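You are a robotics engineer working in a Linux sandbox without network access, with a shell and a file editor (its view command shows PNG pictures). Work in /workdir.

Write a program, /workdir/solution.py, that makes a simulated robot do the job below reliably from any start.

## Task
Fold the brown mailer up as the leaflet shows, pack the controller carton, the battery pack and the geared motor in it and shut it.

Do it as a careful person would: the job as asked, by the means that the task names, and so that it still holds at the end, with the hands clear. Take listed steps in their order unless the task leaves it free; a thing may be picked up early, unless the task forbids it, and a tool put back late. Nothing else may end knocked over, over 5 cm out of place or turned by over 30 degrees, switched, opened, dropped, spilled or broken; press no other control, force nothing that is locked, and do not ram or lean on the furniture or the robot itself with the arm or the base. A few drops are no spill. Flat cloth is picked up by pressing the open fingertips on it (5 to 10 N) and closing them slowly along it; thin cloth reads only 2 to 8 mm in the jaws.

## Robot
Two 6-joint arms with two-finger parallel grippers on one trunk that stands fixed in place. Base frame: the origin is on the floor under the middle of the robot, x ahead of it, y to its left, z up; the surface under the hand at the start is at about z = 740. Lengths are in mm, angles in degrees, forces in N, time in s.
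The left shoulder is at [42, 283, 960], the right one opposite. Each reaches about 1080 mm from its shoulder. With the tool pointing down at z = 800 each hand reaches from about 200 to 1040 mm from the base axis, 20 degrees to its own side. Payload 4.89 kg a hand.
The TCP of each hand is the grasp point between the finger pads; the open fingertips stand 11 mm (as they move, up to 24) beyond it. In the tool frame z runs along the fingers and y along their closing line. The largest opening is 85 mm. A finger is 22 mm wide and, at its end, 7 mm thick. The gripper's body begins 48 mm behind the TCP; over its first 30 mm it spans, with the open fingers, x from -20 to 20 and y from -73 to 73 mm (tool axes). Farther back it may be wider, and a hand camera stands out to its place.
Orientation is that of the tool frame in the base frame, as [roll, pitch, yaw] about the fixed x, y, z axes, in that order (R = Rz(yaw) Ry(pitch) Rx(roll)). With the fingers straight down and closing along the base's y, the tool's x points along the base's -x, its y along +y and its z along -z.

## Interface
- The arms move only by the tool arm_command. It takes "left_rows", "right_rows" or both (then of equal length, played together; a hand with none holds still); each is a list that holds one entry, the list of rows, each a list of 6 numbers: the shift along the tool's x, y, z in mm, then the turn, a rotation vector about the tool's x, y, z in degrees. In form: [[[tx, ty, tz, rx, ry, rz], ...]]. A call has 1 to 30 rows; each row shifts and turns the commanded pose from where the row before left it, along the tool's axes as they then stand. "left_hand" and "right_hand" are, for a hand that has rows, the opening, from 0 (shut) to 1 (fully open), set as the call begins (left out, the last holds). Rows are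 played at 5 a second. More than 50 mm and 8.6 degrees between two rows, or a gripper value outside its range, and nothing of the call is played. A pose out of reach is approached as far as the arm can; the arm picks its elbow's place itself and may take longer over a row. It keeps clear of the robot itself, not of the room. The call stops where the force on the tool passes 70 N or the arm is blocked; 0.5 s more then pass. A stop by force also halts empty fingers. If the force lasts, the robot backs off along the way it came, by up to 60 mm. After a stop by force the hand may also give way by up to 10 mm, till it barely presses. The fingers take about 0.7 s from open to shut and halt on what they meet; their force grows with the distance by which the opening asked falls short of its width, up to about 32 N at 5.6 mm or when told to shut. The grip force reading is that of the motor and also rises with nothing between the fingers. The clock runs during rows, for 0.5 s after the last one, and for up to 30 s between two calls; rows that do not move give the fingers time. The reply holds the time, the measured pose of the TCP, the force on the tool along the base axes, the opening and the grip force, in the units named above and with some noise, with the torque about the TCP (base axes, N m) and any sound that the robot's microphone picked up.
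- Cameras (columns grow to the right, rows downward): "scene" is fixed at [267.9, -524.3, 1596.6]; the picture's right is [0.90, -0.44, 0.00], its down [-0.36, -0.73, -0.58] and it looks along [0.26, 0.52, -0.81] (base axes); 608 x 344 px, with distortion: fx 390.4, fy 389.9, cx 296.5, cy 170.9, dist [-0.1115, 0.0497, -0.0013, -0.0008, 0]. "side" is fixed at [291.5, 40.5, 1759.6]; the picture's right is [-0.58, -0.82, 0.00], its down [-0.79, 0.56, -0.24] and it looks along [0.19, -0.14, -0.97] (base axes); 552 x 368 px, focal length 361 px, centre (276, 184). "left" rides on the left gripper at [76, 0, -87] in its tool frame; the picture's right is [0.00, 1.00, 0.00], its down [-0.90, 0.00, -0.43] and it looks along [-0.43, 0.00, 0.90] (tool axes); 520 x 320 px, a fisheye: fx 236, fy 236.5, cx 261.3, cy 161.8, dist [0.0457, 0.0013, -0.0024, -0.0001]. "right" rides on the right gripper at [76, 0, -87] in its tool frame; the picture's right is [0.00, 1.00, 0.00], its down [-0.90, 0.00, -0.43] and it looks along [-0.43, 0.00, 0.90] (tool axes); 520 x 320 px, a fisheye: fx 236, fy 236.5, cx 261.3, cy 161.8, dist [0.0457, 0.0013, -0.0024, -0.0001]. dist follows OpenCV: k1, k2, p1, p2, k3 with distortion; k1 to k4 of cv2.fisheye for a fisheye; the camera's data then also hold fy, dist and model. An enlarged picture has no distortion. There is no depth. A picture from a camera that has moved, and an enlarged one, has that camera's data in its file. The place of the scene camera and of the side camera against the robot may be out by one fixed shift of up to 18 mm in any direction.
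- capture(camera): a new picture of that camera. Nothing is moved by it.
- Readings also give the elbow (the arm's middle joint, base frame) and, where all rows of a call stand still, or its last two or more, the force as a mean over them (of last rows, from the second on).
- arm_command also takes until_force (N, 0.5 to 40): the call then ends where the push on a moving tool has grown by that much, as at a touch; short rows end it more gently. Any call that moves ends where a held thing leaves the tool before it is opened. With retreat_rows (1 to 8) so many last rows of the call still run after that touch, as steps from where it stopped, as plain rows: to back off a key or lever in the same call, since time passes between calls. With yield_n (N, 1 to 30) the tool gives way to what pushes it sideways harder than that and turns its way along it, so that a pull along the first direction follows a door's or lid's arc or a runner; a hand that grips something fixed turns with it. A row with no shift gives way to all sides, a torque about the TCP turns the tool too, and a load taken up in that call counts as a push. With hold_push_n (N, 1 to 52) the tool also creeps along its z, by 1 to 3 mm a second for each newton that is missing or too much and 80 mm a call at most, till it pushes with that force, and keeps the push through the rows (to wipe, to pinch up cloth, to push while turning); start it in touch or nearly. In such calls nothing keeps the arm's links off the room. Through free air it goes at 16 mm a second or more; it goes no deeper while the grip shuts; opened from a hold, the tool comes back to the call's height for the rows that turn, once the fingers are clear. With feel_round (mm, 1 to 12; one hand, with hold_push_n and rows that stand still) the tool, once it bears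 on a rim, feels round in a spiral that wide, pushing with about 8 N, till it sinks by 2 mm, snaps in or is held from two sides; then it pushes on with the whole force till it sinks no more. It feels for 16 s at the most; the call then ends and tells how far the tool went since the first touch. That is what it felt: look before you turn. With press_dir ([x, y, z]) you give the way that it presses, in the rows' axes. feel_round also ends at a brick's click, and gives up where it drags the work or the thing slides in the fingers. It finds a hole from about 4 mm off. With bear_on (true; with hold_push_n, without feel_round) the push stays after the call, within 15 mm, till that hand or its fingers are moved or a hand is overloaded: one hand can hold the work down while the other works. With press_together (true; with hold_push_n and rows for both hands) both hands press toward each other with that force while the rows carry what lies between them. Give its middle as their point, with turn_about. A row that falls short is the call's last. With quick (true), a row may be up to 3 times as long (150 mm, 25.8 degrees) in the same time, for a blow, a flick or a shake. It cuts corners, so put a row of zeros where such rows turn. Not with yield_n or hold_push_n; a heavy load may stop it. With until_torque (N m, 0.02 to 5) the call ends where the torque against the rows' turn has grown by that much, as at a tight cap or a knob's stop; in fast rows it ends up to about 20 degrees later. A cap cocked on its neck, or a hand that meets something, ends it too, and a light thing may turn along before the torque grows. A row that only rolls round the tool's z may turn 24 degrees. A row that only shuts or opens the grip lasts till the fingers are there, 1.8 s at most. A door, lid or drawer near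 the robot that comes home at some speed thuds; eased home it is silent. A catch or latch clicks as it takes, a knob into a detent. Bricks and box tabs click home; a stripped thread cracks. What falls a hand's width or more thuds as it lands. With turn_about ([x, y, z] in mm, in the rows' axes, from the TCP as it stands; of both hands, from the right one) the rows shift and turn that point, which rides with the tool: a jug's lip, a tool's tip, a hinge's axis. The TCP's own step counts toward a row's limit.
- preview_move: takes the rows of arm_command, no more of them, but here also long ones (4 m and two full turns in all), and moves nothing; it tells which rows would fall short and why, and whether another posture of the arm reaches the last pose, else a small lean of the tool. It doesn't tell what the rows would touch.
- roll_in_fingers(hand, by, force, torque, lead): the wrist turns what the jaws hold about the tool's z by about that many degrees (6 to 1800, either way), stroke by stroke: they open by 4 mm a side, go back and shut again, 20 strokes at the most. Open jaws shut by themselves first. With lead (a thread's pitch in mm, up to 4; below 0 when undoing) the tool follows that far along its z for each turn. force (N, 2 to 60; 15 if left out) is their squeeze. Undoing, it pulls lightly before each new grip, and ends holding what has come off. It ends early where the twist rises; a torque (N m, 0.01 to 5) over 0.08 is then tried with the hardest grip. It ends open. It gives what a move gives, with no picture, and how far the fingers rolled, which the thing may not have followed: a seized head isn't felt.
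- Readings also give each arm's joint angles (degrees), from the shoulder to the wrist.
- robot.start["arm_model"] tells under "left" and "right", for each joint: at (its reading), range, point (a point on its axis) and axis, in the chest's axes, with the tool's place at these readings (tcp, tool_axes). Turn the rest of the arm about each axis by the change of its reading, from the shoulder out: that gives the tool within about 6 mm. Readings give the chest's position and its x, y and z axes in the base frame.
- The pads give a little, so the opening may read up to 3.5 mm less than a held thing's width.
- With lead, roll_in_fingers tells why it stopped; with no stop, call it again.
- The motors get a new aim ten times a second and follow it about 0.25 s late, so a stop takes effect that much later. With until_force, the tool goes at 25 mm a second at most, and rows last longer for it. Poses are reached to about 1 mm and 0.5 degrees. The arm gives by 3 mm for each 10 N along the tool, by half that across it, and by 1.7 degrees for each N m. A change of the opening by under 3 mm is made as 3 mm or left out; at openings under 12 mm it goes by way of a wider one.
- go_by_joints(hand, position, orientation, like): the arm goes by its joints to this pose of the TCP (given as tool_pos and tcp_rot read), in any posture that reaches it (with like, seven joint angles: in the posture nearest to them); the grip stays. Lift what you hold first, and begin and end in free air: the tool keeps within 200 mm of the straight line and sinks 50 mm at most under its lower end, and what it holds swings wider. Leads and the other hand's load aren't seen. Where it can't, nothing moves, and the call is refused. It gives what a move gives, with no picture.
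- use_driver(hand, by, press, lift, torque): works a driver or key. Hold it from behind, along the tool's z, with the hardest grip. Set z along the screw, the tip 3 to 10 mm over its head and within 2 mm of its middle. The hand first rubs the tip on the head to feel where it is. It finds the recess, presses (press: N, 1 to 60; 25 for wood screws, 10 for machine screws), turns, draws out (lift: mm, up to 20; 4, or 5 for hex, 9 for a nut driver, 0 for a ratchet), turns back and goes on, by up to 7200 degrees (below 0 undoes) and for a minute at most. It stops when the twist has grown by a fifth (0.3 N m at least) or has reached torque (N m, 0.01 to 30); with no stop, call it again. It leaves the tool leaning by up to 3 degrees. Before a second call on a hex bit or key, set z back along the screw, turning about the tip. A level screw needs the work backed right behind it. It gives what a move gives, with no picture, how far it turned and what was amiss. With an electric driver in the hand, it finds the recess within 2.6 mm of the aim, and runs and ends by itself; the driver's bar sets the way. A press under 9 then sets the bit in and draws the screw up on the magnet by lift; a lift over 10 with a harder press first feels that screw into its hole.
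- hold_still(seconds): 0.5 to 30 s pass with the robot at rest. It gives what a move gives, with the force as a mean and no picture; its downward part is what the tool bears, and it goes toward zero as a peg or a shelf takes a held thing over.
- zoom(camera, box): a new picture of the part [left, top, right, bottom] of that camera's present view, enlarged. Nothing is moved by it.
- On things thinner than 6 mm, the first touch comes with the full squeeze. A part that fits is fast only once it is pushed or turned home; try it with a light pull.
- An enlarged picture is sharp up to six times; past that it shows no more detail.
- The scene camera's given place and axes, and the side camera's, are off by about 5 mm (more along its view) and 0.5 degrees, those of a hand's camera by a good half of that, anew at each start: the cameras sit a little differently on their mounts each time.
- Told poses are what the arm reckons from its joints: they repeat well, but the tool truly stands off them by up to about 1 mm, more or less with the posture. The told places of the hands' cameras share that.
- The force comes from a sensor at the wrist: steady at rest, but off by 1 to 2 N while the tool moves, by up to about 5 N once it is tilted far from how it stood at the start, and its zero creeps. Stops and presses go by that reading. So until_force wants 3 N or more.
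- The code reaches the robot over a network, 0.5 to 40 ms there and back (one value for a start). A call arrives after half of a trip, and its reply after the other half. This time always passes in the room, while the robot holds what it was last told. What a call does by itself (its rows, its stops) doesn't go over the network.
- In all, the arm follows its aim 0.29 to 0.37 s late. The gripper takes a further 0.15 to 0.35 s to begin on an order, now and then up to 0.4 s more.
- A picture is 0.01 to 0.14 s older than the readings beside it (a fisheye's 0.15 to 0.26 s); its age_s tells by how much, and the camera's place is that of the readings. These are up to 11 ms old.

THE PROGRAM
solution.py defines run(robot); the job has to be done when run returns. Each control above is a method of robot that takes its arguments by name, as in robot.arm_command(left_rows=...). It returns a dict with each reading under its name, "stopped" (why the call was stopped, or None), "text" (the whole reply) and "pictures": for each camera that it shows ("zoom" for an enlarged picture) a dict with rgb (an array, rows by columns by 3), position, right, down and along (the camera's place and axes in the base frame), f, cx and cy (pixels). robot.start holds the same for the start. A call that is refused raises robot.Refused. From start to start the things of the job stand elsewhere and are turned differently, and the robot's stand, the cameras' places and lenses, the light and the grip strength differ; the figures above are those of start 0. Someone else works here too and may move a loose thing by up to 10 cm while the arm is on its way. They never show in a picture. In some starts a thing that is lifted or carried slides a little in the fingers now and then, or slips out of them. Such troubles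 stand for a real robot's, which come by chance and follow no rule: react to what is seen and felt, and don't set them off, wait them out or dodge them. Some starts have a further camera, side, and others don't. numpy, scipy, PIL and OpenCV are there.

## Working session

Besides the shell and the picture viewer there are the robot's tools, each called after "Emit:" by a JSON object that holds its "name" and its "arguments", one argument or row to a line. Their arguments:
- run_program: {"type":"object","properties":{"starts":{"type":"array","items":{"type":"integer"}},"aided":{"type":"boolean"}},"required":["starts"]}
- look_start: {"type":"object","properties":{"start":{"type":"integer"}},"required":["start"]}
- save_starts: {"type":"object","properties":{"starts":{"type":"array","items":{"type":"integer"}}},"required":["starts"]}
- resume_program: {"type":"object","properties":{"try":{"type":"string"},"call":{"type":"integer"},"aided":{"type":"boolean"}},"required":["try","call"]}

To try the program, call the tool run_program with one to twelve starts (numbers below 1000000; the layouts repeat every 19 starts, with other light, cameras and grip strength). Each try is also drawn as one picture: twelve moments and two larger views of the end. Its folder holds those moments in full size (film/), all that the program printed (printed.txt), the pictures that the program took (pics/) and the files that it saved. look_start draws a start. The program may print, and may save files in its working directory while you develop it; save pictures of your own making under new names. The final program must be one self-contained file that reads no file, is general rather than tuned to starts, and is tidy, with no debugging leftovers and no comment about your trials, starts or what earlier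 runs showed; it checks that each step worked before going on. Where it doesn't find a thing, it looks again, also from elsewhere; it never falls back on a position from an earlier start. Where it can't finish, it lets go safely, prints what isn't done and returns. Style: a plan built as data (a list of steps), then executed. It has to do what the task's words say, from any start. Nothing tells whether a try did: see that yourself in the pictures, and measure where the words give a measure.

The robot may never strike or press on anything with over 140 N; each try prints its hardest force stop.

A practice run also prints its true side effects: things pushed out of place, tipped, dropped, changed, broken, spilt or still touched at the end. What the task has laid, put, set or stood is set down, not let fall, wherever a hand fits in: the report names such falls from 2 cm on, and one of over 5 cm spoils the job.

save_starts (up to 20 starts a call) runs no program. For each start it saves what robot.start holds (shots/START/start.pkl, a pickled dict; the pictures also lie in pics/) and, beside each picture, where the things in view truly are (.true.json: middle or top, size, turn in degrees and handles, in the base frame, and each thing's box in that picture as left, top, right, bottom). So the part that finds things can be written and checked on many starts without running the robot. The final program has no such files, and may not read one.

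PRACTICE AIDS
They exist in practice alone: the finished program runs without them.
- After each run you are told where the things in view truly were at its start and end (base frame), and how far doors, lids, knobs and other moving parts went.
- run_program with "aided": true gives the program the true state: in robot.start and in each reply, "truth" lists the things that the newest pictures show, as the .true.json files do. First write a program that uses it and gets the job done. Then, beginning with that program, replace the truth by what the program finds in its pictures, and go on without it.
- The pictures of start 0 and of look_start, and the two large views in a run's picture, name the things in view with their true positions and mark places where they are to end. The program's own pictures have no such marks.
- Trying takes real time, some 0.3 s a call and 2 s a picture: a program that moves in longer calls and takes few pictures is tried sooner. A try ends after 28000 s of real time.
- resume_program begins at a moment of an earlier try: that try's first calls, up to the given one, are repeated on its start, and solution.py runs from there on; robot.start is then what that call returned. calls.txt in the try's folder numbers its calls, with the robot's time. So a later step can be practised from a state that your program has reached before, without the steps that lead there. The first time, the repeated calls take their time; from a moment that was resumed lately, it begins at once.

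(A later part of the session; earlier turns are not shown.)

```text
truly, parts that move: brown mailer right back ear turns from 90 (shut) to 0 (open) degrees: 0 at the start, -1.2 to 147.3 on the way, 89.5 at the end; brown mailer right lid wing turns from 90 (shut) to 0 (open) degrees: 0 at the start, 0 to 153.6 on the way, 89.1 at the end; brown mailer right wall top turns from 90 (shut) to 0 (open) degrees: 0 at the start, 0 to 99.7 on the way, 91.9 at the end; brown mailer right inner wall turns from 90 (shut) to 0 (open) degrees: 0 at the start, 0 to 110.7 on the way, 87.5 at the end; brown mailer right outer wall turns from 90 (shut) to 0 (open) degrees: -0 at the start, -0.2 to 90.4 on the way, 89.6 at the end; brown mailer left lid wing turns from 90 (shut) to 0 (open) degrees: 0 at the start, -0.6 to 153 on the way, 89.1 at the end; brown mailer back wall turns from 90 (shut) to 0 (open) degrees: -0 at the start, -0.2 to 135.2 on the way, 91.2 at the end; brown mailer lid turns from 90 (shut) to 0 (open) degrees: -0 at the start, -54.3 to 91.1 on the way, 91.1 at the end
The mailer is packed and shut.

start 90417: the program ran to its end; ended at 537 s after 315 calls; force stops 0; side effects: none; picture: runs/072_start90417/film.png
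truly, at the start (base frame, mm): brown mailer middle [401.0, -99.0, 741.0], turned -88.0 degrees; controller carton middle [532.0, -337.0, 749.0], turned 23.0 degrees; brown mailer inside top [405.0, -99.0, 743.0], turned -88.0 degrees; battery pack middle [644.0, 273.0, 749.0], turned 14.0 degrees; geared motor middle [453.0, 297.0, 749.0], turned 12.0 degrees; brown mailer right lid wing middle [587.0, -198.0, 741.0], turned to 0.0 degrees (shut 90.0, open 0.0); brown mailer left back ear middle [487.0, 21.0, 741.0], turned to 0.0 degrees (shut 90.0, open 0.0); brown mailer left inner wall middle [394.0, 98.0, 741.0], turned to 0.0 degrees (shut 90.0, open 0.0); brown mailer left lid wing middle [579.0, 14.0, 741.0], turned to 0.0 degrees (shut 90.0, open 0.0); brown mailer left wall top middle [395.0, 63.0, 741.0], turned to 0.0 degrees (shut 90.0, open 0.0); brown mailer right back ear middle [496.0, -212.0, 741.0], turned to 0.0 degrees (shut 90.0, open 0.0); leaflet middle [833.0, -112.0, 873.0], turned -94.0 degrees; brown mailer left outer wall middle [397.0, 27.0, 741.0], turned to -0.0 degrees (shut 90.0, open 0.0); brown mailer lid middle [583.0, -92.0, 741.0], turned to -0.0 degrees (shut 90.0, open 0.0); brown mailer tuck flap middle [669.0, -89.0, 741.0], turned to -0.0 degrees (shut 90.0, open 0.0); brown mailer back wall middle [493.0, -95.0, 741.0], turned to -0.0 degrees (shut 90.0, open 0.0)
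truly, at the end (base frame, mm): brown mailer middle [440.0, -80.0, 741.0], turned -91.0 degrees; controller carton middle [438.0, -246.0, 749.0], turned -2.0 degrees; brown mailer inside top [444.0, -80.0, 743.0], turned -91.0 degrees; battery pack middle [644.0, 273.0, 749.0], turned 14.0 degrees; geared motor middle [453.0, 297.0, 749.0], turned 12.0 degrees; brown mailer right lid wing middle [525.0, -189.0, 857.0], turned to 0.0 degrees (shut 90.0, open 0.0); brown mailer left lid wing middle [531.0, 24.0, 857.0], turned to -0.8 degrees (shut 90.0, open 0.0); brown mailer tuck flap middle [569.0, -84.0, 933.0], turned to -0.4 degrees (shut 90.0, open 0.0); brown mailer right wall top middle [438.0, -170.0, 806.0], turned to 93.3 degrees (shut 90.0, open 0.0); brown mailer left wall top middle [443.0, 10.0, 806.0], turned to 92.9 degrees (shut 90.0, open 0.0); brown mailer lid middle [528.0, -83.0, 857.0], turned to -27.6 degrees (shut 90.0, open 0.0); brown mailer right outer wall middle [438.0, -174.0, 774.0], turned to 89.6 degrees (shut 90.0, open 0.0); brown mailer left outer wall middle [443.0, 13.0, 774.0], turned to 89.6 degrees (shut 90.0, open 0.0); brown mailer right inner wall middle [438.0, -167.0, 774.0], turned to 86.0 degrees (shut 90.0, open 0.0); brown mailer left inner wall middle [443.0, 6.0, 774.0], turned to 86.5 degrees (shut 90.0, open 0.0); brown mailer right back ear middle [471.0, -171.0, 773.0], turned to 89.5 degrees (shut 90.0, open 0.0)
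truly, parts that move: brown mailer right lid wing turns from 90 (shut) to 0 (open) degrees: 0 at the start, 0 to 0 on the way, 0 at the end; brown mailer left back ear turns from 90 (shut) to 0 (open) degrees: 0 at the start, -1.4 to 148.3 on the way, 89.5 at the end; brown mailer left inner wall turns from 90 (shut) to 0 (open) degrees: 0 at the start, 0 to 111.2 on the way, 86.5 at the end; brown mailer left lid wing turns from 90 (shut) to 0 (open) degrees: 0 at the start, -0.8 to 0.1 on the way, -0.8 at the end; brown mailer left wall top turns from 90 (shut) to 0 (open) degrees: 0 at the start, 0 to 98.8 on the way, 92.9 at the end; brown mailer right back ear turns from 90 (shut) to 0 (open) degrees: 0 at the start, -1.4 to 148 on the way, 89.5 at the end; brown mailer left outer wall turns from 90 (shut) to 0 (open) degrees: -0 at the start, -0.2 to 90.4 on the way, 89.6 at the end; brown mailer lid turns from 90 (shut) to 0 (open) degrees: -0 at the start, -54.3 to 26.9 on the way, -27.6 at the end
pack the controller carton: stopped in row 2 (right hand): the held thing left the tool; the commanded pose is now the measured one
pack the controller carton: a finger has come down on the controller carton
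pack the controller carton: a finger has come down on the controller carton
pack the controller carton: a finger has come down on the controller carton
pack the controller carton: a finger has come down on the controller carton
Stopped: 5 attempts have failed. Not done: pack the controller carton, pack the battery pack, pack the geared motor, check the contents, fold the left wing in, fold the right wing in, fold the tuck flap, shut the lid.

start 123456: the program ran to its end; ended at 667 s after 396 calls; force stops 0; side effects: none; picture: runs/072_start123456/film.png
truly, at the start (base frame, mm): brown mailer middle [378.0, -56.0, 741.0], turned -69.0 degrees; controller carton middle [379.0, -414.0, 749.0], turned 74.0 degrees; brown mailer inside top [381.0, -55.0, 743.0], turned -69.0 degrees; battery pack middle [477.0, 333.0, 749.0], turned -98.0 degrees; geared motor middle [493.0, 209.0, 749.0], turned -83.0 degrees; brown mailer right back ear middle [503.0, -132.0, 741.0], turned to 0.0 degrees (shut 90.0, open 0.0); brown mailer left lid wing middle [509.0, 108.0, 741.0], turned to 0.0 degrees (shut 90.0, open 0.0); brown mailer right inner wall middle [448.0, -240.0, 741.0], turned to 0.0 degrees (shut 90.0, open 0.0); brown mailer right wall top middle [436.0, -207.0, 741.0], turned to 0.0 degrees (shut 90.0, open 0.0); brown mailer right outer wall middle [423.0, -174.0, 741.0], turned to -0.0 degrees (shut 90.0, open 0.0); brown mailer right lid wing middle [586.0, -90.0, 741.0], turned to 0.0 degrees (shut 90.0, open 0.0); brown mailer left back ear middle [420.0, 85.0, 741.0], turned to 0.0 degrees (shut 90.0, open 0.0); brown mailer tuck flap middle [627.0, 40.0, 741.0], turned to -0.0 degrees (shut 90.0, open 0.0); brown mailer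 back wall middle [463.0, -23.0, 741.0], turned to -0.0 degrees (shut 90.0, open 0.0); brown mailer right front ear middle [335.0, -197.0, 741.0], turned to -0.0 degrees (shut 90.0, open 0.0); brown mailer lid middle [547.0, 9.0, 741.0], turned to -0.0 degrees (shut 90.0, open 0.0)
truly, at the end (base frame, mm): brown mailer middle [450.0, -49.0, 741.0], turned -88.0 degrees; controller carton middle [454.0, -95.0, 752.0], turned 1.0 degrees; brown mailer inside top [454.0, -49.0, 743.0], turned -88.0 degrees; battery pack middle [456.0, 7.0, 752.0], turned -176.0 degrees; geared motor middle [453.0, -40.0, 752.0], turned 2.0 degrees; brown mailer right wall top middle [453.0, -139.0, 806.0], turned to 93.2 degrees (shut 90.0, open 0.0); brown mailer left wall top middle [446.0, 41.0, 806.0], turned to 91.8 degrees (shut 90.0, open 0.0); brown mailer right lid wing middle [454.0, -131.0, 780.0], turned to 89.1 degrees (shut 90.0, open 0.0); brown mailer left lid wing middle [447.0, 33.0, 780.0], turned to 89.2 degrees (shut 90.0, open 0.0); brown mailer right outer wall middle [453.0, -142.0, 774.0], turned to 89.6 degrees (shut 90.0, open 0.0); brown mailer left outer wall middle [446.0, 45.0, 774.0], turned to 89.6 degrees (shut 90.0, open 0.0); brown mailer right inner wall middle [453.0, -135.0, 774.0], turned to 86.1 degrees (shut 90.0, open 0.0); brown mailer right front ear middle [420.0, -140.0, 773.0], turned to 89.5 degrees (shut 90.0, open 0.0); brown mailer left inner wall middle [446.0, 37.0, 774.0], turned to 87.6 degrees (shut 90.0, open 0.0); brown mailer left back ear middle [478.0, 42.0, 772.0], turned to 89.5 degrees (shut 90.0, open 0.0); brown mailer right back ear middle [485.0, -138.0, 772.0], turned to 89.5 degrees (shut 90.0, open 0.0)
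truly, parts that move: brown mailer right back ear turns from 90 (shut) to 0 (open) degrees: 0 at the start, -2.3 to 147.4 on the way, 89.5 at the end; brown mailer left lid wing turns from 90 (shut) to 0 (open) degrees: 0 at the start, 0 to 154.4 on the way, 89.2 at the end; brown mailer right inner wall turns from 90 (shut) to 0 (open) degrees: 0 at the start, 0 to 109.4 on the way, 86.1 at the end; brown mailer right wall top turns from 90 (shut) to 0 (open) degrees: 0 at the start, 0 to 99.5 on the way, 93.2 at the end; brown mailer right outer wall turns from 90 (shut) to 0 (open) degrees: -0 at the start, -0.2 to 90.4 on the way, 89.6 at the end; brown mailer right lid wing turns from 90 (shut) to 0 (open) degrees: 0 at the start, 0 to 153.6 on the way, 89.1 at the end; brown mailer left back ear turns from 90 (shut) to 0 (open) degrees: 0 at the start, -1.2 to 146.8 on the way, 89.5 at the end; brown mailer tuck flap turns from 90 (shut) to 0 (open) degrees: -0 at the start, -32.4 to 112.3 on the way, 88.4 at the end
The mailer is packed and shut.

start 208881: the program ran to its end; ended at 649 s after 397 calls; force stops 0; side effects: none; picture: runs/072_start208881/film.png
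truly, at the start (base frame, mm): brown mailer middle [481.0, 49.0, 741.0], turned -126.0 degrees; controller carton middle [640.0, -241.0, 749.0], turned -90.0 degrees; brown mailer inside top [484.0, 47.0, 743.0], turned -126.0 degrees; battery pack middle [524.0, 345.0, 749.0], turned 177.0 degrees; geared motor middle [618.0, 357.0, 749.0], turned 171.0 degrees; brown mailer right lid wing middle [566.0, -143.0, 741.0], turned to 0.0 degrees (shut 90.0, open 0.0); brown mailer lid middle [628.0, -57.0, 741.0], turned to -0.0 degrees (shut 90.0, open 0.0); brown mailer tuck flap middle [697.0, -108.0, 741.0], turned to -0.0 degrees (shut 90.0, open 0.0); brown mailer left front ear middle [476.0, 196.0, 741.0], turned to -0.0 degrees (shut 90.0, open 0.0); brown mailer right back ear middle [485.0, -98.0, 741.0], turned to 0.0 degrees (shut 90.0, open 0.0); brown mailer left inner wall middle [596.0, 209.0, 741.0], turned to 0.0 degrees (shut 90.0, open 0.0); brown mailer back wall middle [555.0, -4.0, 741.0], turned to -0.0 degrees (shut 90.0, open 0.0); brown mailer left wall top middle [576.0, 180.0, 741.0], turned to 0.0 degrees (shut 90.0, open 0.0); brown mailer left outer wall middle [555.0, 151.0, 741.0], turned to -0.0 degrees (shut 90.0, open 0.0); brown mailer left lid wing middle [690.0, 28.0, 741.0], turned to 0.0 degrees (shut 90.0, open 0.0); brown mailer right outer wall middle [407.0, -53.0, 741.0], turned to -0.0 degrees (shut 90.0, open 0.0)
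truly, at the end (base frame, mm): brown mailer middle [453.0, 38.0, 741.0], turned -93.0 degrees; controller carton middle [454.0, -9.0, 752.0], turned -4.0 degrees; brown mailer inside top [457.0, 38.0, 743.0], turned -93.0 degrees; battery pack middle [459.0, 92.0, 752.0], turned 178.0 degrees; geared motor middle [455.0, 45.0, 752.0], turned 177.0 degrees; brown mailer right wall top middle [449.0, -52.0, 806.0], turned to 93.1 degrees (shut 90.0, open 0.0); brown mailer left wall top middle [457.0, 128.0, 806.0], turned to 91.5 degrees (shut 90.0, open 0.0); brown mailer right lid wing middle [450.0, -44.0, 780.0], turned to 89.1 degrees (shut 90.0, open 0.0); brown mailer left lid wing middle [457.0, 121.0, 780.0], turned to 89.1 degrees (shut 90.0, open 0.0); brown mailer right outer wall middle [449.0, -55.0, 774.0], turned to 89.6 degrees (shut 90.0, open 0.0); brown mailer left outer wall middle [457.0, 132.0, 774.0], turned to 89.6 degrees (shut 90.0, open 0.0); brown mailer right inner wall middle [449.0, -48.0, 774.0], turned to 86.3 degrees (shut 90.0, open 0.0); brown mailer left inner wall middle [457.0, 125.0, 774.0], turned to 87.9 degrees (shut 90.0, open 0.0); brown mailer left front ear middle [424.0, 130.0, 773.0], turned to 89.5 degrees (shut 90.0, open 0.0); brown mailer right back ear middle [481.0, -53.0, 772.0], turned to 89.5 degrees (shut 90.0, open 0.0); brown mailer right front ear middle [416.0, -50.0, 773.0], turned to 89.5 degrees (shut 90.0, open 0.0)
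truly, parts that move: brown mailer right lid wing turns from 90 (shut) to 0 (open) degrees: 0 at the start, 0 to 153.3 on the way, 89.1 at the end; brown mailer lid turns from 90 (shut) to 0 (open) degrees: -0 at the start, -54.7 to 91.1 on the way, 91.1 at the end; brown mailer tuck flap turns from 90 (shut) to 0 (open) degrees: -0 at the start, -32.2 to 113.9 on the way, 88.5 at the end; brown mailer left front ear turns from 90 (shut) to 0 (open) degrees: -0 at the start, -6.5 to 148.7 on the way, 89.5 at the end; brown mailer right back ear turns from 90 (shut) to 0 (open) degrees: 0 at the start, -1.1 to 149.5 on the way, 89.5 at the end; brown mailer left inner wall turns from 90 (shut) to 0 (open) degrees: 0 at the start, 0 to 109.9 on the way, 87.9 at the end; brown mailer back wall turns from 90 (shut) to 0 (open) degrees: -0 at the start, -0.2 to 136.8 on the way, 91.2 at the end; brown mailer left wall top turns from 90 (shut) to 0 (open) degrees: 0 at the start, 0 to 98.2 on the way, 91.5 at the end
The mailer is packed and shut.

start 314159: the program ran to its end; ended at 660 s after 405 calls; force stops 0; side effects: none; picture: runs/072_start314159/film.png
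truly, at the start (base frame, mm): brown mailer middle [378.0, -56.0, 741.0], turned -69.0 degrees; controller carton middle [379.0, -414.0, 749.0], turned 74.0 degrees; brown mailer inside top [381.0, -55.0, 743.0], turned -69.0 degrees; battery pack middle [477.0, 333.0, 749.0], turned -98.0 degrees; geared motor middle [493.0, 209.0, 749.0], turned -83.0 degrees; brown mailer right back ear middle [503.0, -132.0, 741.0], turned to 0.0 degrees (shut 90.0, open 0.0); brown mailer right inner wall middle [448.0, -240.0, 741.0], turned to 0.0 degrees (shut 90.0, open 0.0); brown mailer right lid wing middle [586.0, -90.0, 741.0], turned to 0.0 degrees (shut 90.0, open 0.0); brown mailer right wall top middle [436.0, -207.0, 741.0], turned to 0.0 degrees (shut 90.0, open 0.0); brown mailer right outer wall middle [423.0, -174.0, 741.0], turned to -0.0 degrees (shut 90.0, open 0.0); brown mailer left lid wing middle [509.0, 108.0, 741.0], turned to 0.0 degrees (shut 90.0, open 0.0); brown mailer tuck flap middle [627.0, 40.0, 741.0], turned to -0.0 degrees (shut 90.0, open 0.0); brown mailer lid middle [547.0, 9.0, 741.0], turned to -0.0 degrees (shut 90.0, open 0.0); brown mailer left back ear middle [420.0, 85.0, 741.0], turned to 0.0 degrees (shut 90.0, open 0.0); brown mailer back wall middle [463.0, -23.0, 741.0], turned to -0.0 degrees (shut 90.0, open 0.0); leaflet middle [834.0, -61.0, 873.0], turned -95.0 degrees
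truly, at the end (base frame, mm): brown mailer middle [450.0, -49.0, 741.0], turned -90.0 degrees; controller carton middle [449.0, -96.0, 752.0], turned -1.0 degrees; brown mailer inside top [454.0, -49.0, 743.0], turned -90.0 degrees; battery pack middle [455.0, 6.0, 752.0], turned -179.0 degrees; geared motor middle [454.0, -40.0, 752.0], turned 1.0 degrees; brown mailer left wall top middle [450.0, 41.0, 806.0], turned to 91.1 degrees (shut 90.0, open 0.0); brown mailer right wall top middle [450.0, -139.0, 806.0], turned to 93.7 degrees (shut 90.0, open 0.0); brown mailer left lid wing middle [450.0, 33.0, 780.0], turned to 89.1 degrees (shut 90.0, open 0.0); brown mailer right lid wing middle [451.0, -132.0, 780.0], turned to 89.1 degrees (shut 90.0, open 0.0); brown mailer left outer wall middle [450.0, 44.0, 774.0], turned to 89.6 degrees (shut 90.0, open 0.0); brown mailer right outer wall middle [450.0, -143.0, 774.0], turned to 89.6 degrees (shut 90.0, open 0.0); brown mailer left inner wall middle [450.0, 37.0, 774.0], turned to 88.3 degrees (shut 90.0, open 0.0); brown mailer right inner wall middle [450.0, -136.0, 774.0], turned to 85.7 degrees (shut 90.0, open 0.0); brown mailer left front ear middle [416.0, 41.0, 773.0], turned to 89.5 degrees (shut 90.0, open 0.0); brown mailer left back ear middle [482.0, 41.0, 772.0], turned to 89.5 degrees (shut 90.0, open 0.0); brown mailer right front ear middle [417.0, -139.0, 773.0], turned to 89.5 degrees (shut 90.0, open 0.0)
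truly, parts that move: brown mailer right back ear turns from 90 (shut) to 0 (open) degrees: 0 at the start, -1.8 to 149.1 on the way, 89.5 at the end; brown mailer right inner wall turns from 90 (shut) to 0 (open) degrees: 0 at the start, 0 to 108.5 on the way, 85.7 at the end; brown mailer right lid wing turns from 90 (shut) to 0 (open) degrees: 0 at the start, 0 to 152.4 on the way, 89.1 at the end; brown mailer right wall top turns from 90 (shut) to 0 (open) degrees: 0 at the start, 0 to 99.7 on the way, 93.7 at the end; brown mailer right outer wall turns from 90 (shut) to 0 (open) degrees: -0 at the start, -0.2 to 90.4 on the way, 89.6 at the end; brown mailer left lid wing turns from 90 (shut) to 0 (open) degrees: 0 at the start, -0.5 to 151.2 on the way, 89.1 at the end; brown mailer tuck flap turns from 90 (shut) to 0 (open) degrees: -0 at the start, -32.8 to 109.8 on the way, 88.5 at the end; brown mailer lid turns from 90 (shut) to 0 (open) degrees: -0 at the start, -51.6 to 91.1 on the way, 91.1 at the end
The mailer is packed and shut.

start 427002: the program ran to its end; ended at 689 s after 415 calls; force stops 0; side effects: none; picture: runs/072_start427002/film.png
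truly, at the start (base frame, mm): brown mailer middle [401.0, -99.0, 741.0], turned -88.0 degrees; controller carton middle [532.0, -337.0, 749.0], turned 23.0 degrees; brown mailer inside top [405.0, -98.0, 743.0], turned -88.0 degrees; battery pack middle [644.0, 274.0, 749.0], turned 14.0 degrees; geared motor middle [453.0, 297.0, 749.0], turned 12.0 degrees; brown mailer right back ear middle [496.0, -211.0, 741.0], turned to 0.0 degrees (shut 90.0, open 0.0); brown mailer right lid wing middle [587.0, -198.0, 741.0], turned to 0.0 degrees (shut 90.0, open 0.0); brown mailer right inner wall middle [409.0, -296.0, 741.0], turned to 0.0 degrees (shut 90.0, open 0.0); brown mailer right wall top middle [408.0, -260.0, 741.0], turned to 0.0 degrees (shut 90.0, open 0.0); brown mailer right outer wall middle [406.0, -224.0, 741.0], turned to -0.0 degrees (shut 90.0, open 0.0); brown mailer left inner wall middle [394.0, 98.0, 741.0], turned to 0.0 degrees (shut 90.0, open 0.0); brown mailer left back ear middle [487.0, 21.0, 741.0], turned to 0.0 degrees (shut 90.0, open 0.0); brown mailer left wall top middle [395.0, 63.0, 741.0], turned to 0.0 degrees (shut 90.0, open 0.0); brown mailer left lid wing middle [579.0, 14.0, 741.0], turned to 0.0 degrees (shut 90.0, open 0.0); brown mailer lid middle [583.0, -92.0, 741.0], turned to -0.0 degrees (shut 90.0, open 0.0); brown mailer back wall middle [493.0, -95.0, 741.0], turned to -0.0 degrees (shut 90.0, open 0.0)
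truly, at the end (base frame, mm): brown mailer middle [450.0, -76.0, 741.0], turned -89.0 degrees; controller carton middle [452.0, -124.0, 752.0], turned 0.0 degrees; brown mailer inside top [454.0, -76.0, 743.0], turned -89.0 degrees; battery pack middle [452.0, -22.0, 752.0], turned 2.0 degrees; geared motor middle [453.0, -69.0, 752.0], turned 1.0 degrees; brown mailer left wall top middle [449.0, 14.0, 806.0], turned to 91.3 degrees (shut 90.0, open 0.0); brown mailer right wall top middle [451.0, -166.0, 806.0], turned to 93.5 degrees (shut 90.0, open 0.0); brown mailer left lid wing middle [450.0, 6.0, 780.0], turned to 89.1 degrees (shut 90.0, open 0.0); brown mailer right lid wing middle [452.0, -158.0, 780.0], turned to 89.1 degrees (shut 90.0, open 0.0); brown mailer left outer wall middle [449.0, 18.0, 774.0], turned to 89.6 degrees (shut 90.0, open 0.0); brown mailer right outer wall middle [451.0, -170.0, 774.0], turned to 89.6 degrees (shut 90.0, open 0.0); brown mailer left inner wall middle [449.0, 10.0, 774.0], turned to 88.1 degrees (shut 90.0, open 0.0); brown mailer right inner wall middle [451.0, -162.0, 774.0], turned to 85.8 degrees (shut 90.0, open 0.0); brown mailer right front ear middle [418.0, -167.0, 773.0], turned to 89.5 degrees (shut 90.0, open 0.0); brown mailer left front ear middle [416.0, 14.0, 773.0], turned to 89.5 degrees (shut 90.0, open 0.0); brown mailer left back ear middle [481.0, 15.0, 772.0], turned to 89.5 degrees (shut 90.0, open 0.0)
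truly, parts that move: brown mailer right back ear turns from 90 (shut) to 0 (open) degrees: 0 at the start, -0.8 to 147.6 on the way, 89.7 at the end; brown mailer right lid wing turns from 90 (shut) to 0 (open) degrees: 0 at the start, -0.1 to 153.5 on the way, 89.1 at the end; brown mailer right inner wall turns from 90 (shut) to 0 (open) degrees: 0 at the start, 0 to 109.6 on the way, 85.8 at the end; brown mailer right wall top turns from 90 (shut) to 0 (open) degrees: 0 at the start, 0 to 99.5 on the way, 93.5 at the end; brown mailer right outer wall turns from 90 (shut) to 0 (open) degrees: -0 at the start, -0 to 90.4 on the way, 89.6 at the end; brown mailer left inner wall turns from 90 (shut) to 0 (open) degrees: 0 at the start, 0 to 110.5 on the way, 88.1 at the end; brown mailer left back ear turns from 90 (shut) to 0 (open) degrees: 0 at the start, -0.8 to 147.7 on the way, 89.5 at the end; brown mailer left wall top turns from 90 (shut) to 0 (open) degrees: 0 at the start, 0 to 96.9 on the way, 91.3 at the end
pack the battery pack: a finger has come down on the battery pack
The mailer is packed and shut.

start 555121: the program ran to its end; ended at 683 s after 392 calls; force stops 0; side effects: none; picture: runs/072_start555121/film.png
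truly, at the start (base frame, mm): brown mailer middle [360.0, 31.0, 741.0], turned -108.0 degrees; controller carton middle [416.0, -311.0, 749.0], turned 142.0 degrees; brown mailer inside top [363.0, 30.0, 743.0], turned -108.0 degrees; battery pack middle [534.0, 186.0, 749.0], turned 161.0 degrees; geared motor middle [345.0, 326.0, 749.0], turned 52.0 degrees; leaflet middle [783.0, -31.0, 873.0], turned -92.0 degrees; brown mailer tuck flap middle [615.0, -49.0, 741.0], turned to -0.0 degrees (shut 90.0, open 0.0); brown mailer right lid wing middle [501.0, -125.0, 741.0], turned to 0.0 degrees (shut 90.0, open 0.0); brown mailer lid middle [533.0, -23.0, 741.0], turned to -0.0 degrees (shut 90.0, open 0.0); brown mailer left lid wing middle [565.0, 78.0, 741.0], turned to 0.0 degrees (shut 90.0, open 0.0); brown mailer back wall middle [447.0, 4.0, 741.0], turned to -0.0 degrees (shut 90.0, open 0.0); brown mailer right back ear middle [410.0, -107.0, 741.0], turned to 0.0 degrees (shut 90.0, open 0.0); brown mailer left inner wall middle [419.0, 219.0, 741.0], turned to 0.0 degrees (shut 90.0, open 0.0); brown mailer left wall top middle [408.0, 186.0, 741.0], turned to 0.0 degrees (shut 90.0, open 0.0); brown mailer left back ear middle [481.0, 115.0, 741.0], turned to 0.0 degrees (shut 90.0, open 0.0); brown mailer left outer wall middle [398.0, 152.0, 741.0], turned to -0.0 degrees (shut 90.0, open 0.0)
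truly, at the end (base frame, mm): brown mailer middle [448.0, 22.0, 741.0], turned -95.0 degrees; controller carton middle [449.0, -27.0, 752.0], turned 173.0 degrees; brown mailer inside top [452.0, 21.0, 743.0], turned -95.0 degrees; battery pack middle [453.0, 75.0, 752.0], turned 176.0 degrees; geared motor middle [447.0, 29.0, 752.0], turned -6.0 degrees; brown mailer left wall top middle [455.0, 112.0, 806.0], turned to 92.5 degrees (shut 90.0, open 0.0); brown mailer right wall top middle [441.0, -68.0, 806.0], turned to 92.9 degrees (shut 90.0, open 0.0); brown mailer left lid wing middle [455.0, 103.0, 780.0], turned to 89.7 degrees (shut 90.0, open 0.0); brown mailer right lid wing middle [442.0, -61.0, 780.0], turned to 89.1 degrees (shut 90.0, open 0.0); brown mailer left outer wall middle [456.0, 115.0, 774.0], turned to 89.6 degrees (shut 90.0, open 0.0); brown mailer right outer wall middle [440.0, -72.0, 774.0], turned to 89.6 degrees (shut 90.0, open 0.0); brown mailer left inner wall middle [455.0, 108.0, 774.0], turned to 86.9 degrees (shut 90.0, open 0.0); brown mailer left front ear middle [422.0, 114.0, 773.0], turned to 89.5 degrees (shut 90.0, open 0.0); brown mailer right inner wall middle [441.0, -64.0, 774.0], turned to 86.4 degrees (shut 90.0, open 0.0); brown mailer right back ear middle [473.0, -71.0, 772.0], turned to 89.5 degrees (shut 90.0, open 0.0); brown mailer left back ear middle [487.0, 109.0, 772.0], turned to 89.5 degrees (shut 90.0, open 0.0)
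truly, parts that move: brown mailer tuck flap turns from 90 (shut) to 0 (open) degrees: -0 at the start, -32.5 to 110.6 on the way, 88.4 at the end; brown mailer right lid wing turns from 90 (shut) to 0 (open) degrees: 0 at the start, 0 to 151.7 on the way, 89.1 at the end; brown mailer lid turns from 90 (shut) to 0 (open) degrees: -0 at the start, -54.6 to 91.2 on the way, 91.2 at the end; brown mailer left lid wing turns from 90 (shut) to 0 (open) degrees: 0 at the start, -0.9 to 155.2 on the way, 89.7 at the end; brown mailer back wall turns from 90 (shut) to 0 (open) degrees: -0 at the start, -0.2 to 135.1 on the way, 91.1 at the end; brown mailer right back ear turns from 90 (shut) to 0 (open) degrees: 0 at the start, -1.1 to 147.8 on the way, 89.5 at the end; brown mailer left inner wall turns from 90 (shut) to 0 (open) degrees: 0 at the start, 0 to 109.5 on the way, 86.9 at the end; brown mailer left wall top turns from 90 (shut) to 0 (open) degrees: 0 at the start, 0 to 99.2 on the way, 92.5 at the end
The mailer is packed and shut.

start 640077: the program ran to its end; ended at 708 s after 409 calls; force stops 0; side effects: none; picture: runs/072_start640077/film.png
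truly, at the start (base frame, mm): brown mailer middle [405.0, 19.0, 741.0], turned -122.0 degrees; controller carton middle [357.0, -307.0, 749.0], turned 88.0 degrees; brown mailer inside top [408.0, 16.0, 743.0], turned -122.0 degrees; battery pack middle [468.0, 294.0, 749.0], turned -126.0 degrees; geared motor middle [611.0, 153.0, 749.0], turned -133.0 degrees; brown mailer right lid wing middle [501.0, -169.0, 741.0], turned to 0.0 degrees (shut 90.0, open 0.0); brown mailer lid middle [558.0, -79.0, 741.0], turned to -0.0 degrees (shut 90.0, open 0.0); brown mailer right back ear middle [419.0, -128.0, 741.0], turned to 0.0 degrees (shut 90.0, open 0.0); brown mailer tuck flap middle [631.0, -125.0, 741.0], turned to -0.0 degrees (shut 90.0, open 0.0); brown mailer back wall middle [482.0, -31.0, 741.0], turned to -0.0 degrees (shut 90.0, open 0.0); brown mailer left inner wall middle [511.0, 185.0, 741.0], turned to 0.0 degrees (shut 90.0, open 0.0); brown mailer left wall top middle [492.0, 155.0, 741.0], turned to 0.0 degrees (shut 90.0, open 0.0); brown mailer right outer wall middle [337.0, -88.0, 741.0], turned to -0.0 degrees (shut 90.0, open 0.0); brown mailer right wall top middle [318.0, -118.0, 741.0], turned to 0.0 degrees (shut 90.0, open 0.0); brown mailer right inner wall middle [299.0, -148.0, 741.0], turned to 0.0 degrees (shut 90.0, open 0.0); brown mailer left lid wing middle [616.0, 10.0, 741.0], turned to 0.0 degrees (shut 90.0, open 0.0)
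truly, at the end (base frame, mm): brown mailer middle [448.0, 10.0, 741.0], turned -92.0 degrees; controller carton middle [453.0, -38.0, 752.0], turned 176.0 degrees; brown mailer inside top [452.0, 10.0, 743.0], turned -92.0 degrees; battery pack middle [453.0, 63.0, 752.0], turned 179.0 degrees; geared motor middle [449.0, 17.0, 752.0], turned 178.0 degrees; brown mailer left wall top middle [452.0, 100.0, 806.0], turned to 91.8 degrees (shut 90.0, open 0.0); brown mailer right wall top middle [445.0, -80.0, 806.0], turned to 92.6 degrees (shut 90.0, open 0.0); brown mailer left lid wing middle [452.0, 92.0, 780.0], turned to 90.3 degrees (shut 90.0, open 0.0); brown mailer right lid wing middle [446.0, -72.0, 780.0], turned to 89.1 degrees (shut 90.0, open 0.0); brown mailer left outer wall middle [452.0, 103.0, 774.0], turned to 89.6 degrees (shut 90.0, open 0.0); brown mailer right outer wall middle [445.0, -83.0, 774.0], turned to 89.6 degrees (shut 90.0, open 0.0); brown mailer left inner wall middle [451.0, 96.0, 774.0], turned to 87.6 degrees (shut 90.0, open 0.0); brown mailer right inner wall middle [445.0, -76.0, 774.0], turned to 86.7 degrees (shut 90.0, open 0.0); brown mailer left front ear middle [419.0, 101.0, 773.0], turned to 89.5 degrees (shut 90.0, open 0.0); brown mailer right back ear middle [477.0, -81.0, 772.0], turned to 89.5 degrees (shut 90.0, open 0.0); brown mailer right front ear middle [412.0, -79.0, 773.0], turned to 89.5 degrees (shut 90.0, open 0.0)
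truly, parts that move: brown mailer right lid wing turns from 90 (shut) to 0 (open) degrees: 0 at the start, 0 to 151.1 on the way, 89.1 at the end; brown mailer lid turns from 90 (shut) to 0 (open) degrees: -0 at the start, -53.5 to 91.2 on the way, 91.2 at the end; brown mailer right back ear turns from 90 (shut) to 0 (open) degrees: 0 at the start, -1.4 to 147.1 on the way, 89.5 at the end; brown mailer tuck flap turns from 90 (shut) to 0 (open) degrees: -0 at the start, -32.7 to 110.7 on the way, 88.5 at the end; brown mailer back wall turns from 90 (shut) to 0 (open) degrees: -0 at the start, -0.2 to 135.5 on the way, 91.1 at the end; brown mailer left inner wall turns from 90 (shut) to 0 (open) degrees: 0 at the start, 0 to 109.9 on the way, 87.6 at the end; brown mailer left wall top turns from 90 (shut) to 0 (open) degrees: 0 at the start, 0 to 98.9 on the way, 91.8 at the end; brown mailer right outer wall turns from 90 (shut) to 0 (open) degrees: -0 at the start, -0 to 90.4 on the way, 89.6 at the end
The mailer is packed and shut.

start 777310: the program ran to its end; ended at 691 s after 408 calls; force stops 0; side effects: none; picture: runs/072_start777310/film.png
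truly, at the start (base frame, mm): brown mailer middle [333.0, 34.0, 741.0], turned -70.0 degrees; controller carton middle [425.0, -404.0, 749.0], turned 143.0 degrees; brown mailer inside top [337.0, 35.0, 743.0], turned -70.0 degrees; battery pack middle [593.0, 305.0, 749.0], turned -45.0 degrees; geared motor middle [298.0, 370.0, 749.0], turned -154.0 degrees; brown mailer right back ear middle [458.0, -44.0, 741.0], turned to 0.0 degrees (shut 90.0, open 0.0); brown mailer right lid wing middle [541.0, -3.0, 741.0], turned to 0.0 degrees (shut 90.0, open 0.0); brown mailer right inner wall middle [401.0, -151.0, 741.0], turned to 0.0 degrees (shut 90.0, open 0.0); brown mailer right wall top middle [389.0, -118.0, 741.0], turned to 0.0 degrees (shut 90.0, open 0.0); brown mailer right outer wall middle [377.0, -84.0, 741.0], turned to -0.0 degrees (shut 90.0, open 0.0); leaflet middle [780.0, 31.0, 873.0], turned -92.0 degrees; brown mailer tuck flap middle [585.0, 126.0, 741.0], turned to -0.0 degrees (shut 90.0, open 0.0); brown mailer left lid wing middle [468.0, 196.0, 741.0], turned to 0.0 degrees (shut 90.0, open 0.0); brown mailer lid middle [504.0, 96.0, 741.0], turned to -0.0 degrees (shut 90.0, open 0.0); brown mailer back wall middle [419.0, 66.0, 741.0], turned to -0.0 degrees (shut 90.0, open 0.0); brown mailer right front ear middle [289.0, -106.0, 741.0], turned to -0.0 degrees (shut 90.0, open 0.0)
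truly, at the end (base frame, mm): brown mailer middle [448.0, 22.0, 741.0], turned -89.0 degrees; controller carton middle [448.0, -25.0, 752.0], turned -180.0 degrees; brown mailer inside top [452.0, 22.0, 743.0], turned -89.0 degrees; battery pack middle [454.0, 77.0, 752.0], turned 2.0 degrees; geared motor middle [450.0, 30.0, 752.0], turned -179.0 degrees; brown mailer right wall top middle [450.0, -68.0, 806.0], turned to 92.7 degrees (shut 90.0, open 0.0); brown mailer left wall top middle [447.0, 113.0, 806.0], turned to 92.7 degrees (shut 90.0, open 0.0); brown mailer right lid wing middle [450.0, -60.0, 780.0], turned to 89.1 degrees (shut 90.0, open 0.0); brown mailer left lid wing middle [447.0, 105.0, 780.0], turned to 89.1 degrees (shut 90.0, open 0.0); brown mailer right outer wall middle [450.0, -71.0, 774.0], turned to 89.6 degrees (shut 90.0, open 0.0); brown mailer left outer wall middle [446.0, 116.0, 774.0], turned to 89.6 degrees (shut 90.0, open 0.0); brown mailer right inner wall middle [450.0, -64.0, 774.0], turned to 86.6 degrees (shut 90.0, open 0.0); brown mailer left inner wall middle [447.0, 109.0, 774.0], turned to 86.7 degrees (shut 90.0, open 0.0); brown mailer right front ear middle [417.0, -68.0, 773.0], turned to 89.5 degrees (shut 90.0, open 0.0); brown mailer left front ear middle [413.0, 112.0, 773.0], turned to 89.5 degrees (shut 90.0, open 0.0); brown mailer left back ear middle [479.0, 113.0, 772.0], turned to 89.5 degrees (shut 90.0, open 0.0)
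truly, parts that move: brown mailer right back ear turns from 90 (shut) to 0 (open) degrees: 0 at the start, -2.7 to 147.8 on the way, 89.5 at the end; brown mailer right lid wing turns from 90 (shut) to 0 (open) degrees: 0 at the start, 0 to 154.5 on the way, 89.1 at the end; brown mailer right inner wall turns from 90 (shut) to 0 (open) degrees: 0 at the start, 0 to 107.9 on the way, 86.6 at the end; brown mailer right wall top turns from 90 (shut) to 0 (open) degrees: 0 at the start, 0 to 99.4 on the way, 92.7 at the end; brown mailer right outer wall turns from 90 (shut) to 0 (open) degrees: -0 at the start, -0.2 to 90.4 on the way, 89.6 at the end; brown mailer tuck flap turns from 90 (shut) to 0 (open) degrees: -0 at the start, -31.5 to 111.9 on the way, 88.5 at the end; brown mailer left lid wing turns from 90 (shut) to 0 (open) degrees: 0 at the start, -0.4 to 152.5 on the way, 89.1 at the end; brown mailer lid turns from 90 (shut) to 0 (open) degrees: -0 at the start, -53.8 to 91.1 on the way, 91.1 at the end
The mailer is packed and shut.

start 902345: the program ran to its end; ended at 662 s after 394 calls; force stops 0; side effects: none; picture: runs/072_start902345/film.png
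truly, at the start (base frame, mm): brown mailer middle [326.0, 4.0, 741.0], turned -79.0 degrees; controller carton middle [531.0, -316.0, 749.0], turned 46.0 degrees; brown mailer inside top [330.0, 5.0, 743.0], turned -79.0 degrees; battery pack middle [575.0, 194.0, 749.0], turned -70.0 degrees; geared motor middle [594.0, 318.0, 749.0], turned 18.0 degrees; leaflet middle [785.0, -73.0, 873.0], turned -93.0 degrees; brown mailer right lid wing middle [525.0, -66.0, 741.0], turned to 0.0 degrees (shut 90.0, open 0.0); brown mailer left lid wing middle [485.0, 143.0, 741.0], turned to 0.0 degrees (shut 90.0, open 0.0); brown mailer tuck flap middle [589.0, 55.0, 741.0], turned to -0.0 degrees (shut 90.0, open 0.0); brown mailer right back ear middle [437.0, -93.0, 741.0], turned to 0.0 degrees (shut 90.0, open 0.0); brown mailer right inner wall middle [363.0, -189.0, 741.0], turned to 0.0 degrees (shut 90.0, open 0.0); brown mailer right wall top middle [357.0, -155.0, 741.0], turned to 0.0 degrees (shut 90.0, open 0.0); brown mailer right outer wall middle [350.0, -120.0, 741.0], turned to -0.0 degrees (shut 90.0, open 0.0); brown mailer lid middle [504.0, 38.0, 741.0], turned to -0.0 degrees (shut 90.0, open 0.0); brown mailer left back ear middle [393.0, 135.0, 741.0], turned to 0.0 degrees (shut 90.0, open 0.0)
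truly, at the end (base frame, mm): brown mailer middle [453.0, 1.0, 741.0], turned -91.0 degrees; controller carton middle [455.0, -46.0, 752.0], turned -2.0 degrees; brown mailer inside top [457.0, 1.0, 743.0], turned -91.0 degrees; battery pack middle [460.0, 57.0, 752.0], turned 0.0 degrees; geared motor middle [459.0, 10.0, 752.0], turned -1.0 degrees; brown mailer right wall top middle [452.0, -89.0, 806.0], turned to 93.2 degrees (shut 90.0, open 0.0); brown mailer left wall top middle [455.0, 91.0, 806.0], turned to 92.4 degrees (shut 90.0, open 0.0); brown mailer right lid wing middle [453.0, -81.0, 780.0], turned to 89.2 degrees (shut 90.0, open 0.0); brown mailer left lid wing middle [456.0, 83.0, 780.0], turned to 89.1 degrees (shut 90.0, open 0.0); brown mailer right outer wall middle [452.0, -93.0, 774.0], turned to 89.6 degrees (shut 90.0, open 0.0); brown mailer left outer wall middle [455.0, 94.0, 774.0], turned to 89.6 degrees (shut 90.0, open 0.0); brown mailer right inner wall middle [452.0, -85.0, 774.0], turned to 86.1 degrees (shut 90.0, open 0.0); brown mailer left inner wall middle [455.0, 87.0, 774.0], turned to 86.9 degrees (shut 90.0, open 0.0); brown mailer left front ear middle [422.0, 92.0, 773.0], turned to 89.5 degrees (shut 90.0, open 0.0); brown mailer right front ear middle [419.0, -89.0, 773.0], turned to 89.5 degrees (shut 90.0, open 0.0); brown mailer right back ear middle [484.0, -90.0, 772.0], turned to 89.5 degrees (shut 90.0, open 0.0)
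truly, parts that move: brown mailer right lid wing turns from 90 (shut) to 0 (open) degrees: 0 at the start, -0.3 to 154.3 on the way, 89.2 at the end; brown mailer left lid wing turns from 90 (shut) to 0 (open) degrees: 0 at the start, 0 to 150.6 on the way, 89.1 at the end; brown mailer tuck flap turns from 90 (shut) to 0 (open) degrees: -0 at the start, -32.5 to 112.2 on the way, 88.4 at the end; brown mailer right back ear turns from 90 (shut) to 0 (open) degrees: 0 at the start, -2.5 to 149.5 on the way, 89.5 at the end; brown mailer right inner wall turns from 90 (shut) to 0 (open) degrees: 0 at the start, 0 to 108.5 on the way, 86.1 at the end; brown mailer right wall top turns from 90 (shut) to 0 (open) degrees: 0 at the start, 0 to 99.3 on the way, 93.2 at the end; brown mailer right outer wall turns from 90 (shut) to 0 (open) degrees: -0 at the start, -0.2 to 90.4 on the way, 89.6 at the end; brown mailer lid turns from 90 (shut) to 0 (open) degrees: -0 at the start, -55 to 91.2 on the way, 91.2 at the end
The mailer is packed and shut.
```

View /workdir/runs/072_start90417/film.png

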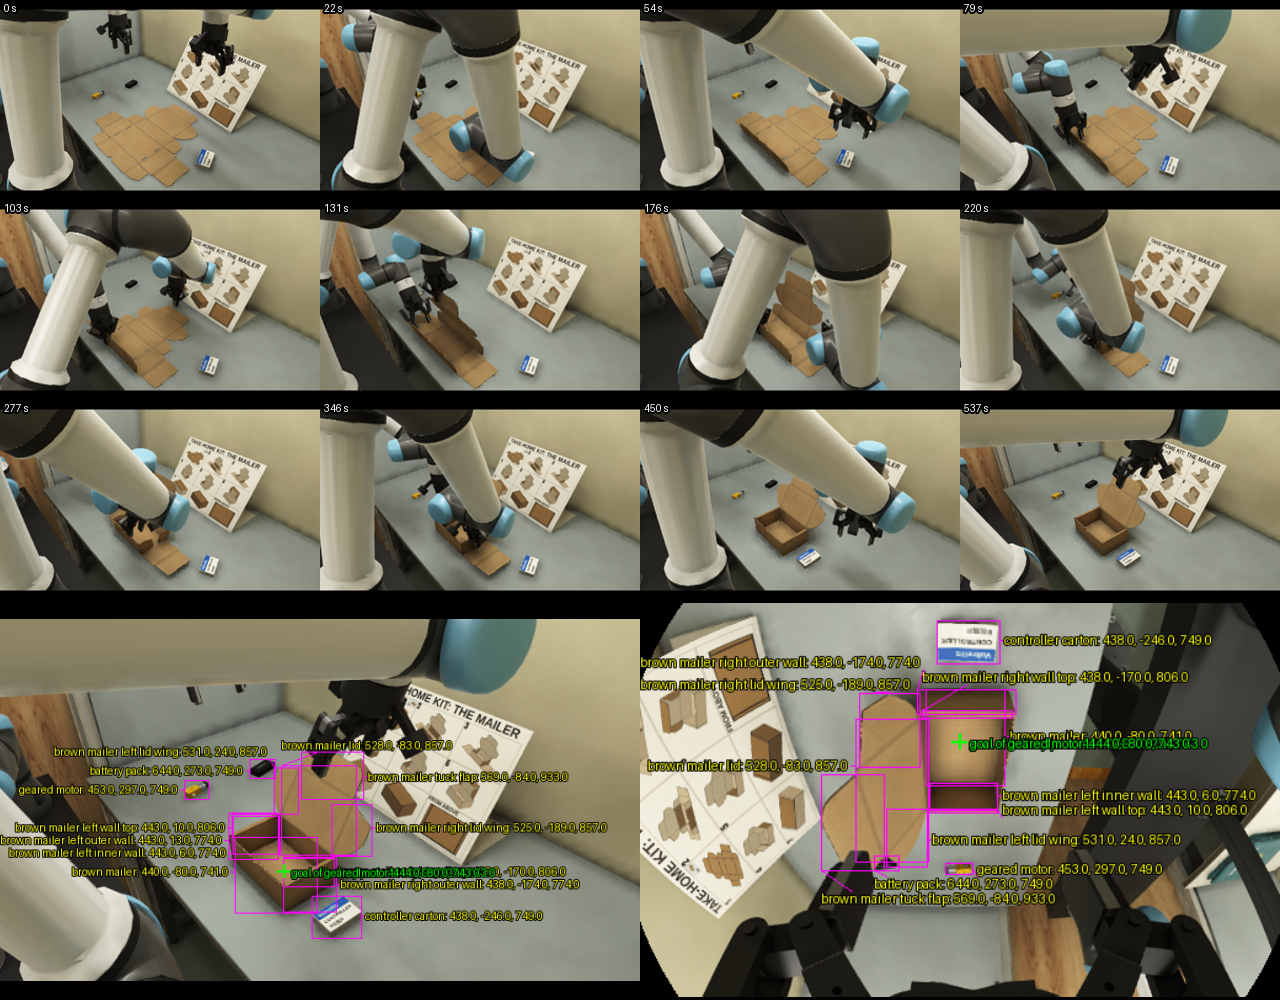

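```bash
cd /workdir; cp solution.py dev/solution_v1_31tries.py; head -c 600 runs/072_start90417/calls.txt; echo; wc -l runs/072_start90417/calls.txt; tail -95 runs/072_start90417/calls.txt | cut -c1-150 | head -48; ls runs/072_start90417/pics | grep png | tail -18 | tr '\n' ' '; cat dev/build.sh; cat dev/shim_log.py
```

```text
1 2.5 s arm_command
2 3.5 s hold_still
3 3.5 s capture
4 3.6 s capture
5 6.1 s arm_command
6 7.2 s hold_still
7 7.2 s capture
8 7.2 s capture
9 10.7 s arm_command
10 11.8 s hold_still
11 11.8 s capture
12 11.9 s capture
13 13.4 s arm_command
14 15.7 s arm_command
15 17.0 s arm_command
16 19.1 s arm_command
17 22.3 s arm_command
18 23.8 s arm_command
19 25.0 s arm_command
20 26.1 s arm_command
21 27.6 s arm_command
22 28.6 s arm_command
23 30.5 s arm_command
24 31.8 s arm_command
25 32.8 s arm_command
26 35.9 s arm_command
27 41.5 s hold_still
28 43.7 s arm_command
29 45.7 s arm_command
30 49.2
315 runs/072_start90417/calls.txt
221 392.3 s arm_command
222 395.2 s arm_command
223 396.3 s arm_command
224 397.2 s arm_command
225 399.1 s arm_command
226 400.1 s arm_command
227 403.6 s arm_command
228 404.6 s hold_still
229 404.6 s capture
230 404.7 s capture
231 407.6 s arm_command
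232 409.7 s arm_command
233 411.8 s arm_command
234 412.9 s arm_command
235 416.3 s arm_command
236 417.4 s hold_still
237 417.4 s capture
238 417.4 s capture
239 420.8 s arm_command
240 421.8 s hold_still
241 421.9 s capture
242 423.2 s arm_command
243 425.1 s arm_command
244 427.3 s arm_command
245 428.2 s arm_command
246 429.7 s arm_command
247 430.9 s arm_command
248 432.2 s arm_command
249 433.5 s arm_command
250 434.3 s arm_command
251 435.6 s arm_command
252 438.5 s arm_command
253 442.0 s arm_command
254 444.4 s arm_command
255 445.5 s hold_still
256 445.5 s capture
257 445.5 s capture
258 448.9 s arm_command
259 449.9 s hold_still
260 450.0 s capture
261 451.5 s arm_command
262 454.4 s arm_command
263 458.2 s arm_command
264 459.3 s hold_still
265 459.3 s capture
266 460.6 s arm_command
267 462.5 s arm_command
268 463.4 s arm_command
278_left.png 279_right.png 282_right.png 298_left.png 299_right.png 303_right.png 308_right.png 318_left.png 319_right.png 322_right.png 331_left.png 332_right.png 336_right.png 345_left.png 346_right.png 349_right.png 359_left.png 360_right.png #!/bin/bash
# build.sh [shim ...]
cd /workdir; cat src/a_core.py src/b_eyes.py src/c_steps.py src/d_job.py > solution.py
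for s in "$@"; do cat dev/$s.py >> solution.py; done
python -m py_compile solution.py


# ======================= dev: logging
import sys, pickle, time as _time
np.set_printoptions(precision=1, suppress=True, linewidth=200)
_log = open("log.txt", "w"); _T = {}; _looks = []
def log(*a): print(*a, file=_log, flush=True)
def _truth(r):
    T = {t["name"].replace("brown mailer ", ""): t for t in r.get("truth", [])}
    if T:
        _T.update(T); ex = _frame()[:3, 0] if "brown mailer" in _T else X
        def slope(names, sg):
            v = [np.array(T[n]["axis"]) for n in names if n in T]; v = [x * np.sign(x[2]) for x in v if abs(x[2]) > .2]
            return float(np.mean([math.degrees(math.atan2(x[2], sg * x @ ex)) for x in v])) if v else None
        for w, sg in (("back", 1), ("front", -1)):
            b = slope([f"left {w} ear", f"right {w} ear"], sg)
            if b is not None and w + " wall" not in T: _T[w + " wall"] = {"now": b}
        b = slope(["left lid wing", "right lid wing"], 1)
        if b is not None and "lid" not in T and "back wall" in _T: _T["lid"] = {"now": b - _T["back wall"]["now"]}
    return T
def _frame():
    m = _T["brown mailer"]; return on_table(*m["centre"][:2], (m["yaw"] + 90 + 90) % 180 - 90)
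def _angles(): return {n: t["now"] for n, t in _T.items() if "now" in t}
def _brief(a): return " ".join(f"{''.join(w[0] for w in n.split())}={v:.0f}" for n, v in sorted(a.items()) if abs(v) >= 2)
_play = Rig.play
def _logged(self, paths, grips, options):
    _play(self, paths, grips, options); r = self.reply; T = _truth(r); f = sys._getframe(1)
    while f.f_code.co_name in ("move", "go", "grip", "relax", "pinch", "carry"): f = f.f_back
    self.n = getattr(self, "n", 0) + 1; o = f"{r['time']:.0f} {f.f_code.co_name}:{f.f_lineno}"
    for h in self.hands.values():
        if h in paths or np.linalg.norm(h.force) > 6:
            p = apply(h.pose, (0, 0, tip_length(h.width))); e = (h.pose - h.local(h.aim))[:3, 3]
            o += " %s(%.0f,%.0f,%.0f)" % (h.name[0].upper() if h in paths else h.name[0], *p) + (" e%.0f,%.0f,%.0f" % tuple(e) if np.abs(e).max() > 1.5 else "")
            o += (" F%.0f,%.0f,%.0f" % tuple(h.force) if np.abs(h.force).max() > 3 else "") + f" w{h.width:.1f}"
    if T and "brown mailer" in _T:
        a = {n: v for n, v in _angles().items() if abs(v - _logged.last.get(n, 0)) >= 2}; _logged.last.update(a)
        o += " | " + " ".join(f"{''.join(w[0] for w in n.split())}={v:.0f}" for n, v in sorted(a.items()))
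        d = flat(inv(self.frame) @ _frame())
        if np.abs(d).max() > 1.6 or _T["brown mailer"]["tilt"] > 1: o += " @%.0f,%.0f,%.0f t%d" % (*d, _T["brown mailer"]["tilt"])
    extra = [x[:400 if "reach" in x else 90] for x in r["text"].split("\n") if "reach" in x or not x.startswith(("left", "right", "chest", "time", "stops so"))]
    log(o, *extra)
_logged.last = {}
Rig.play = _logged
_carry_out = Job.carry_out
def _co(self, step):
    log("==", step.name); return _carry_out(self, step)
Job.carry_out = _co
_print = print
def print(*a, **k):
    _print(*a, **k)
    if not k: log("!!", *a)
def _keep(tag, pics, job, **more):
    _looks.append(dict(tag=tag, truth=dict(_T), pics=[dict(p, rgb=cv2.imencode(".png", p["rgb"])[1]) for p in pics], **more))
    pickle.dump(_looks, open("looks.pkl", "wb"))
```

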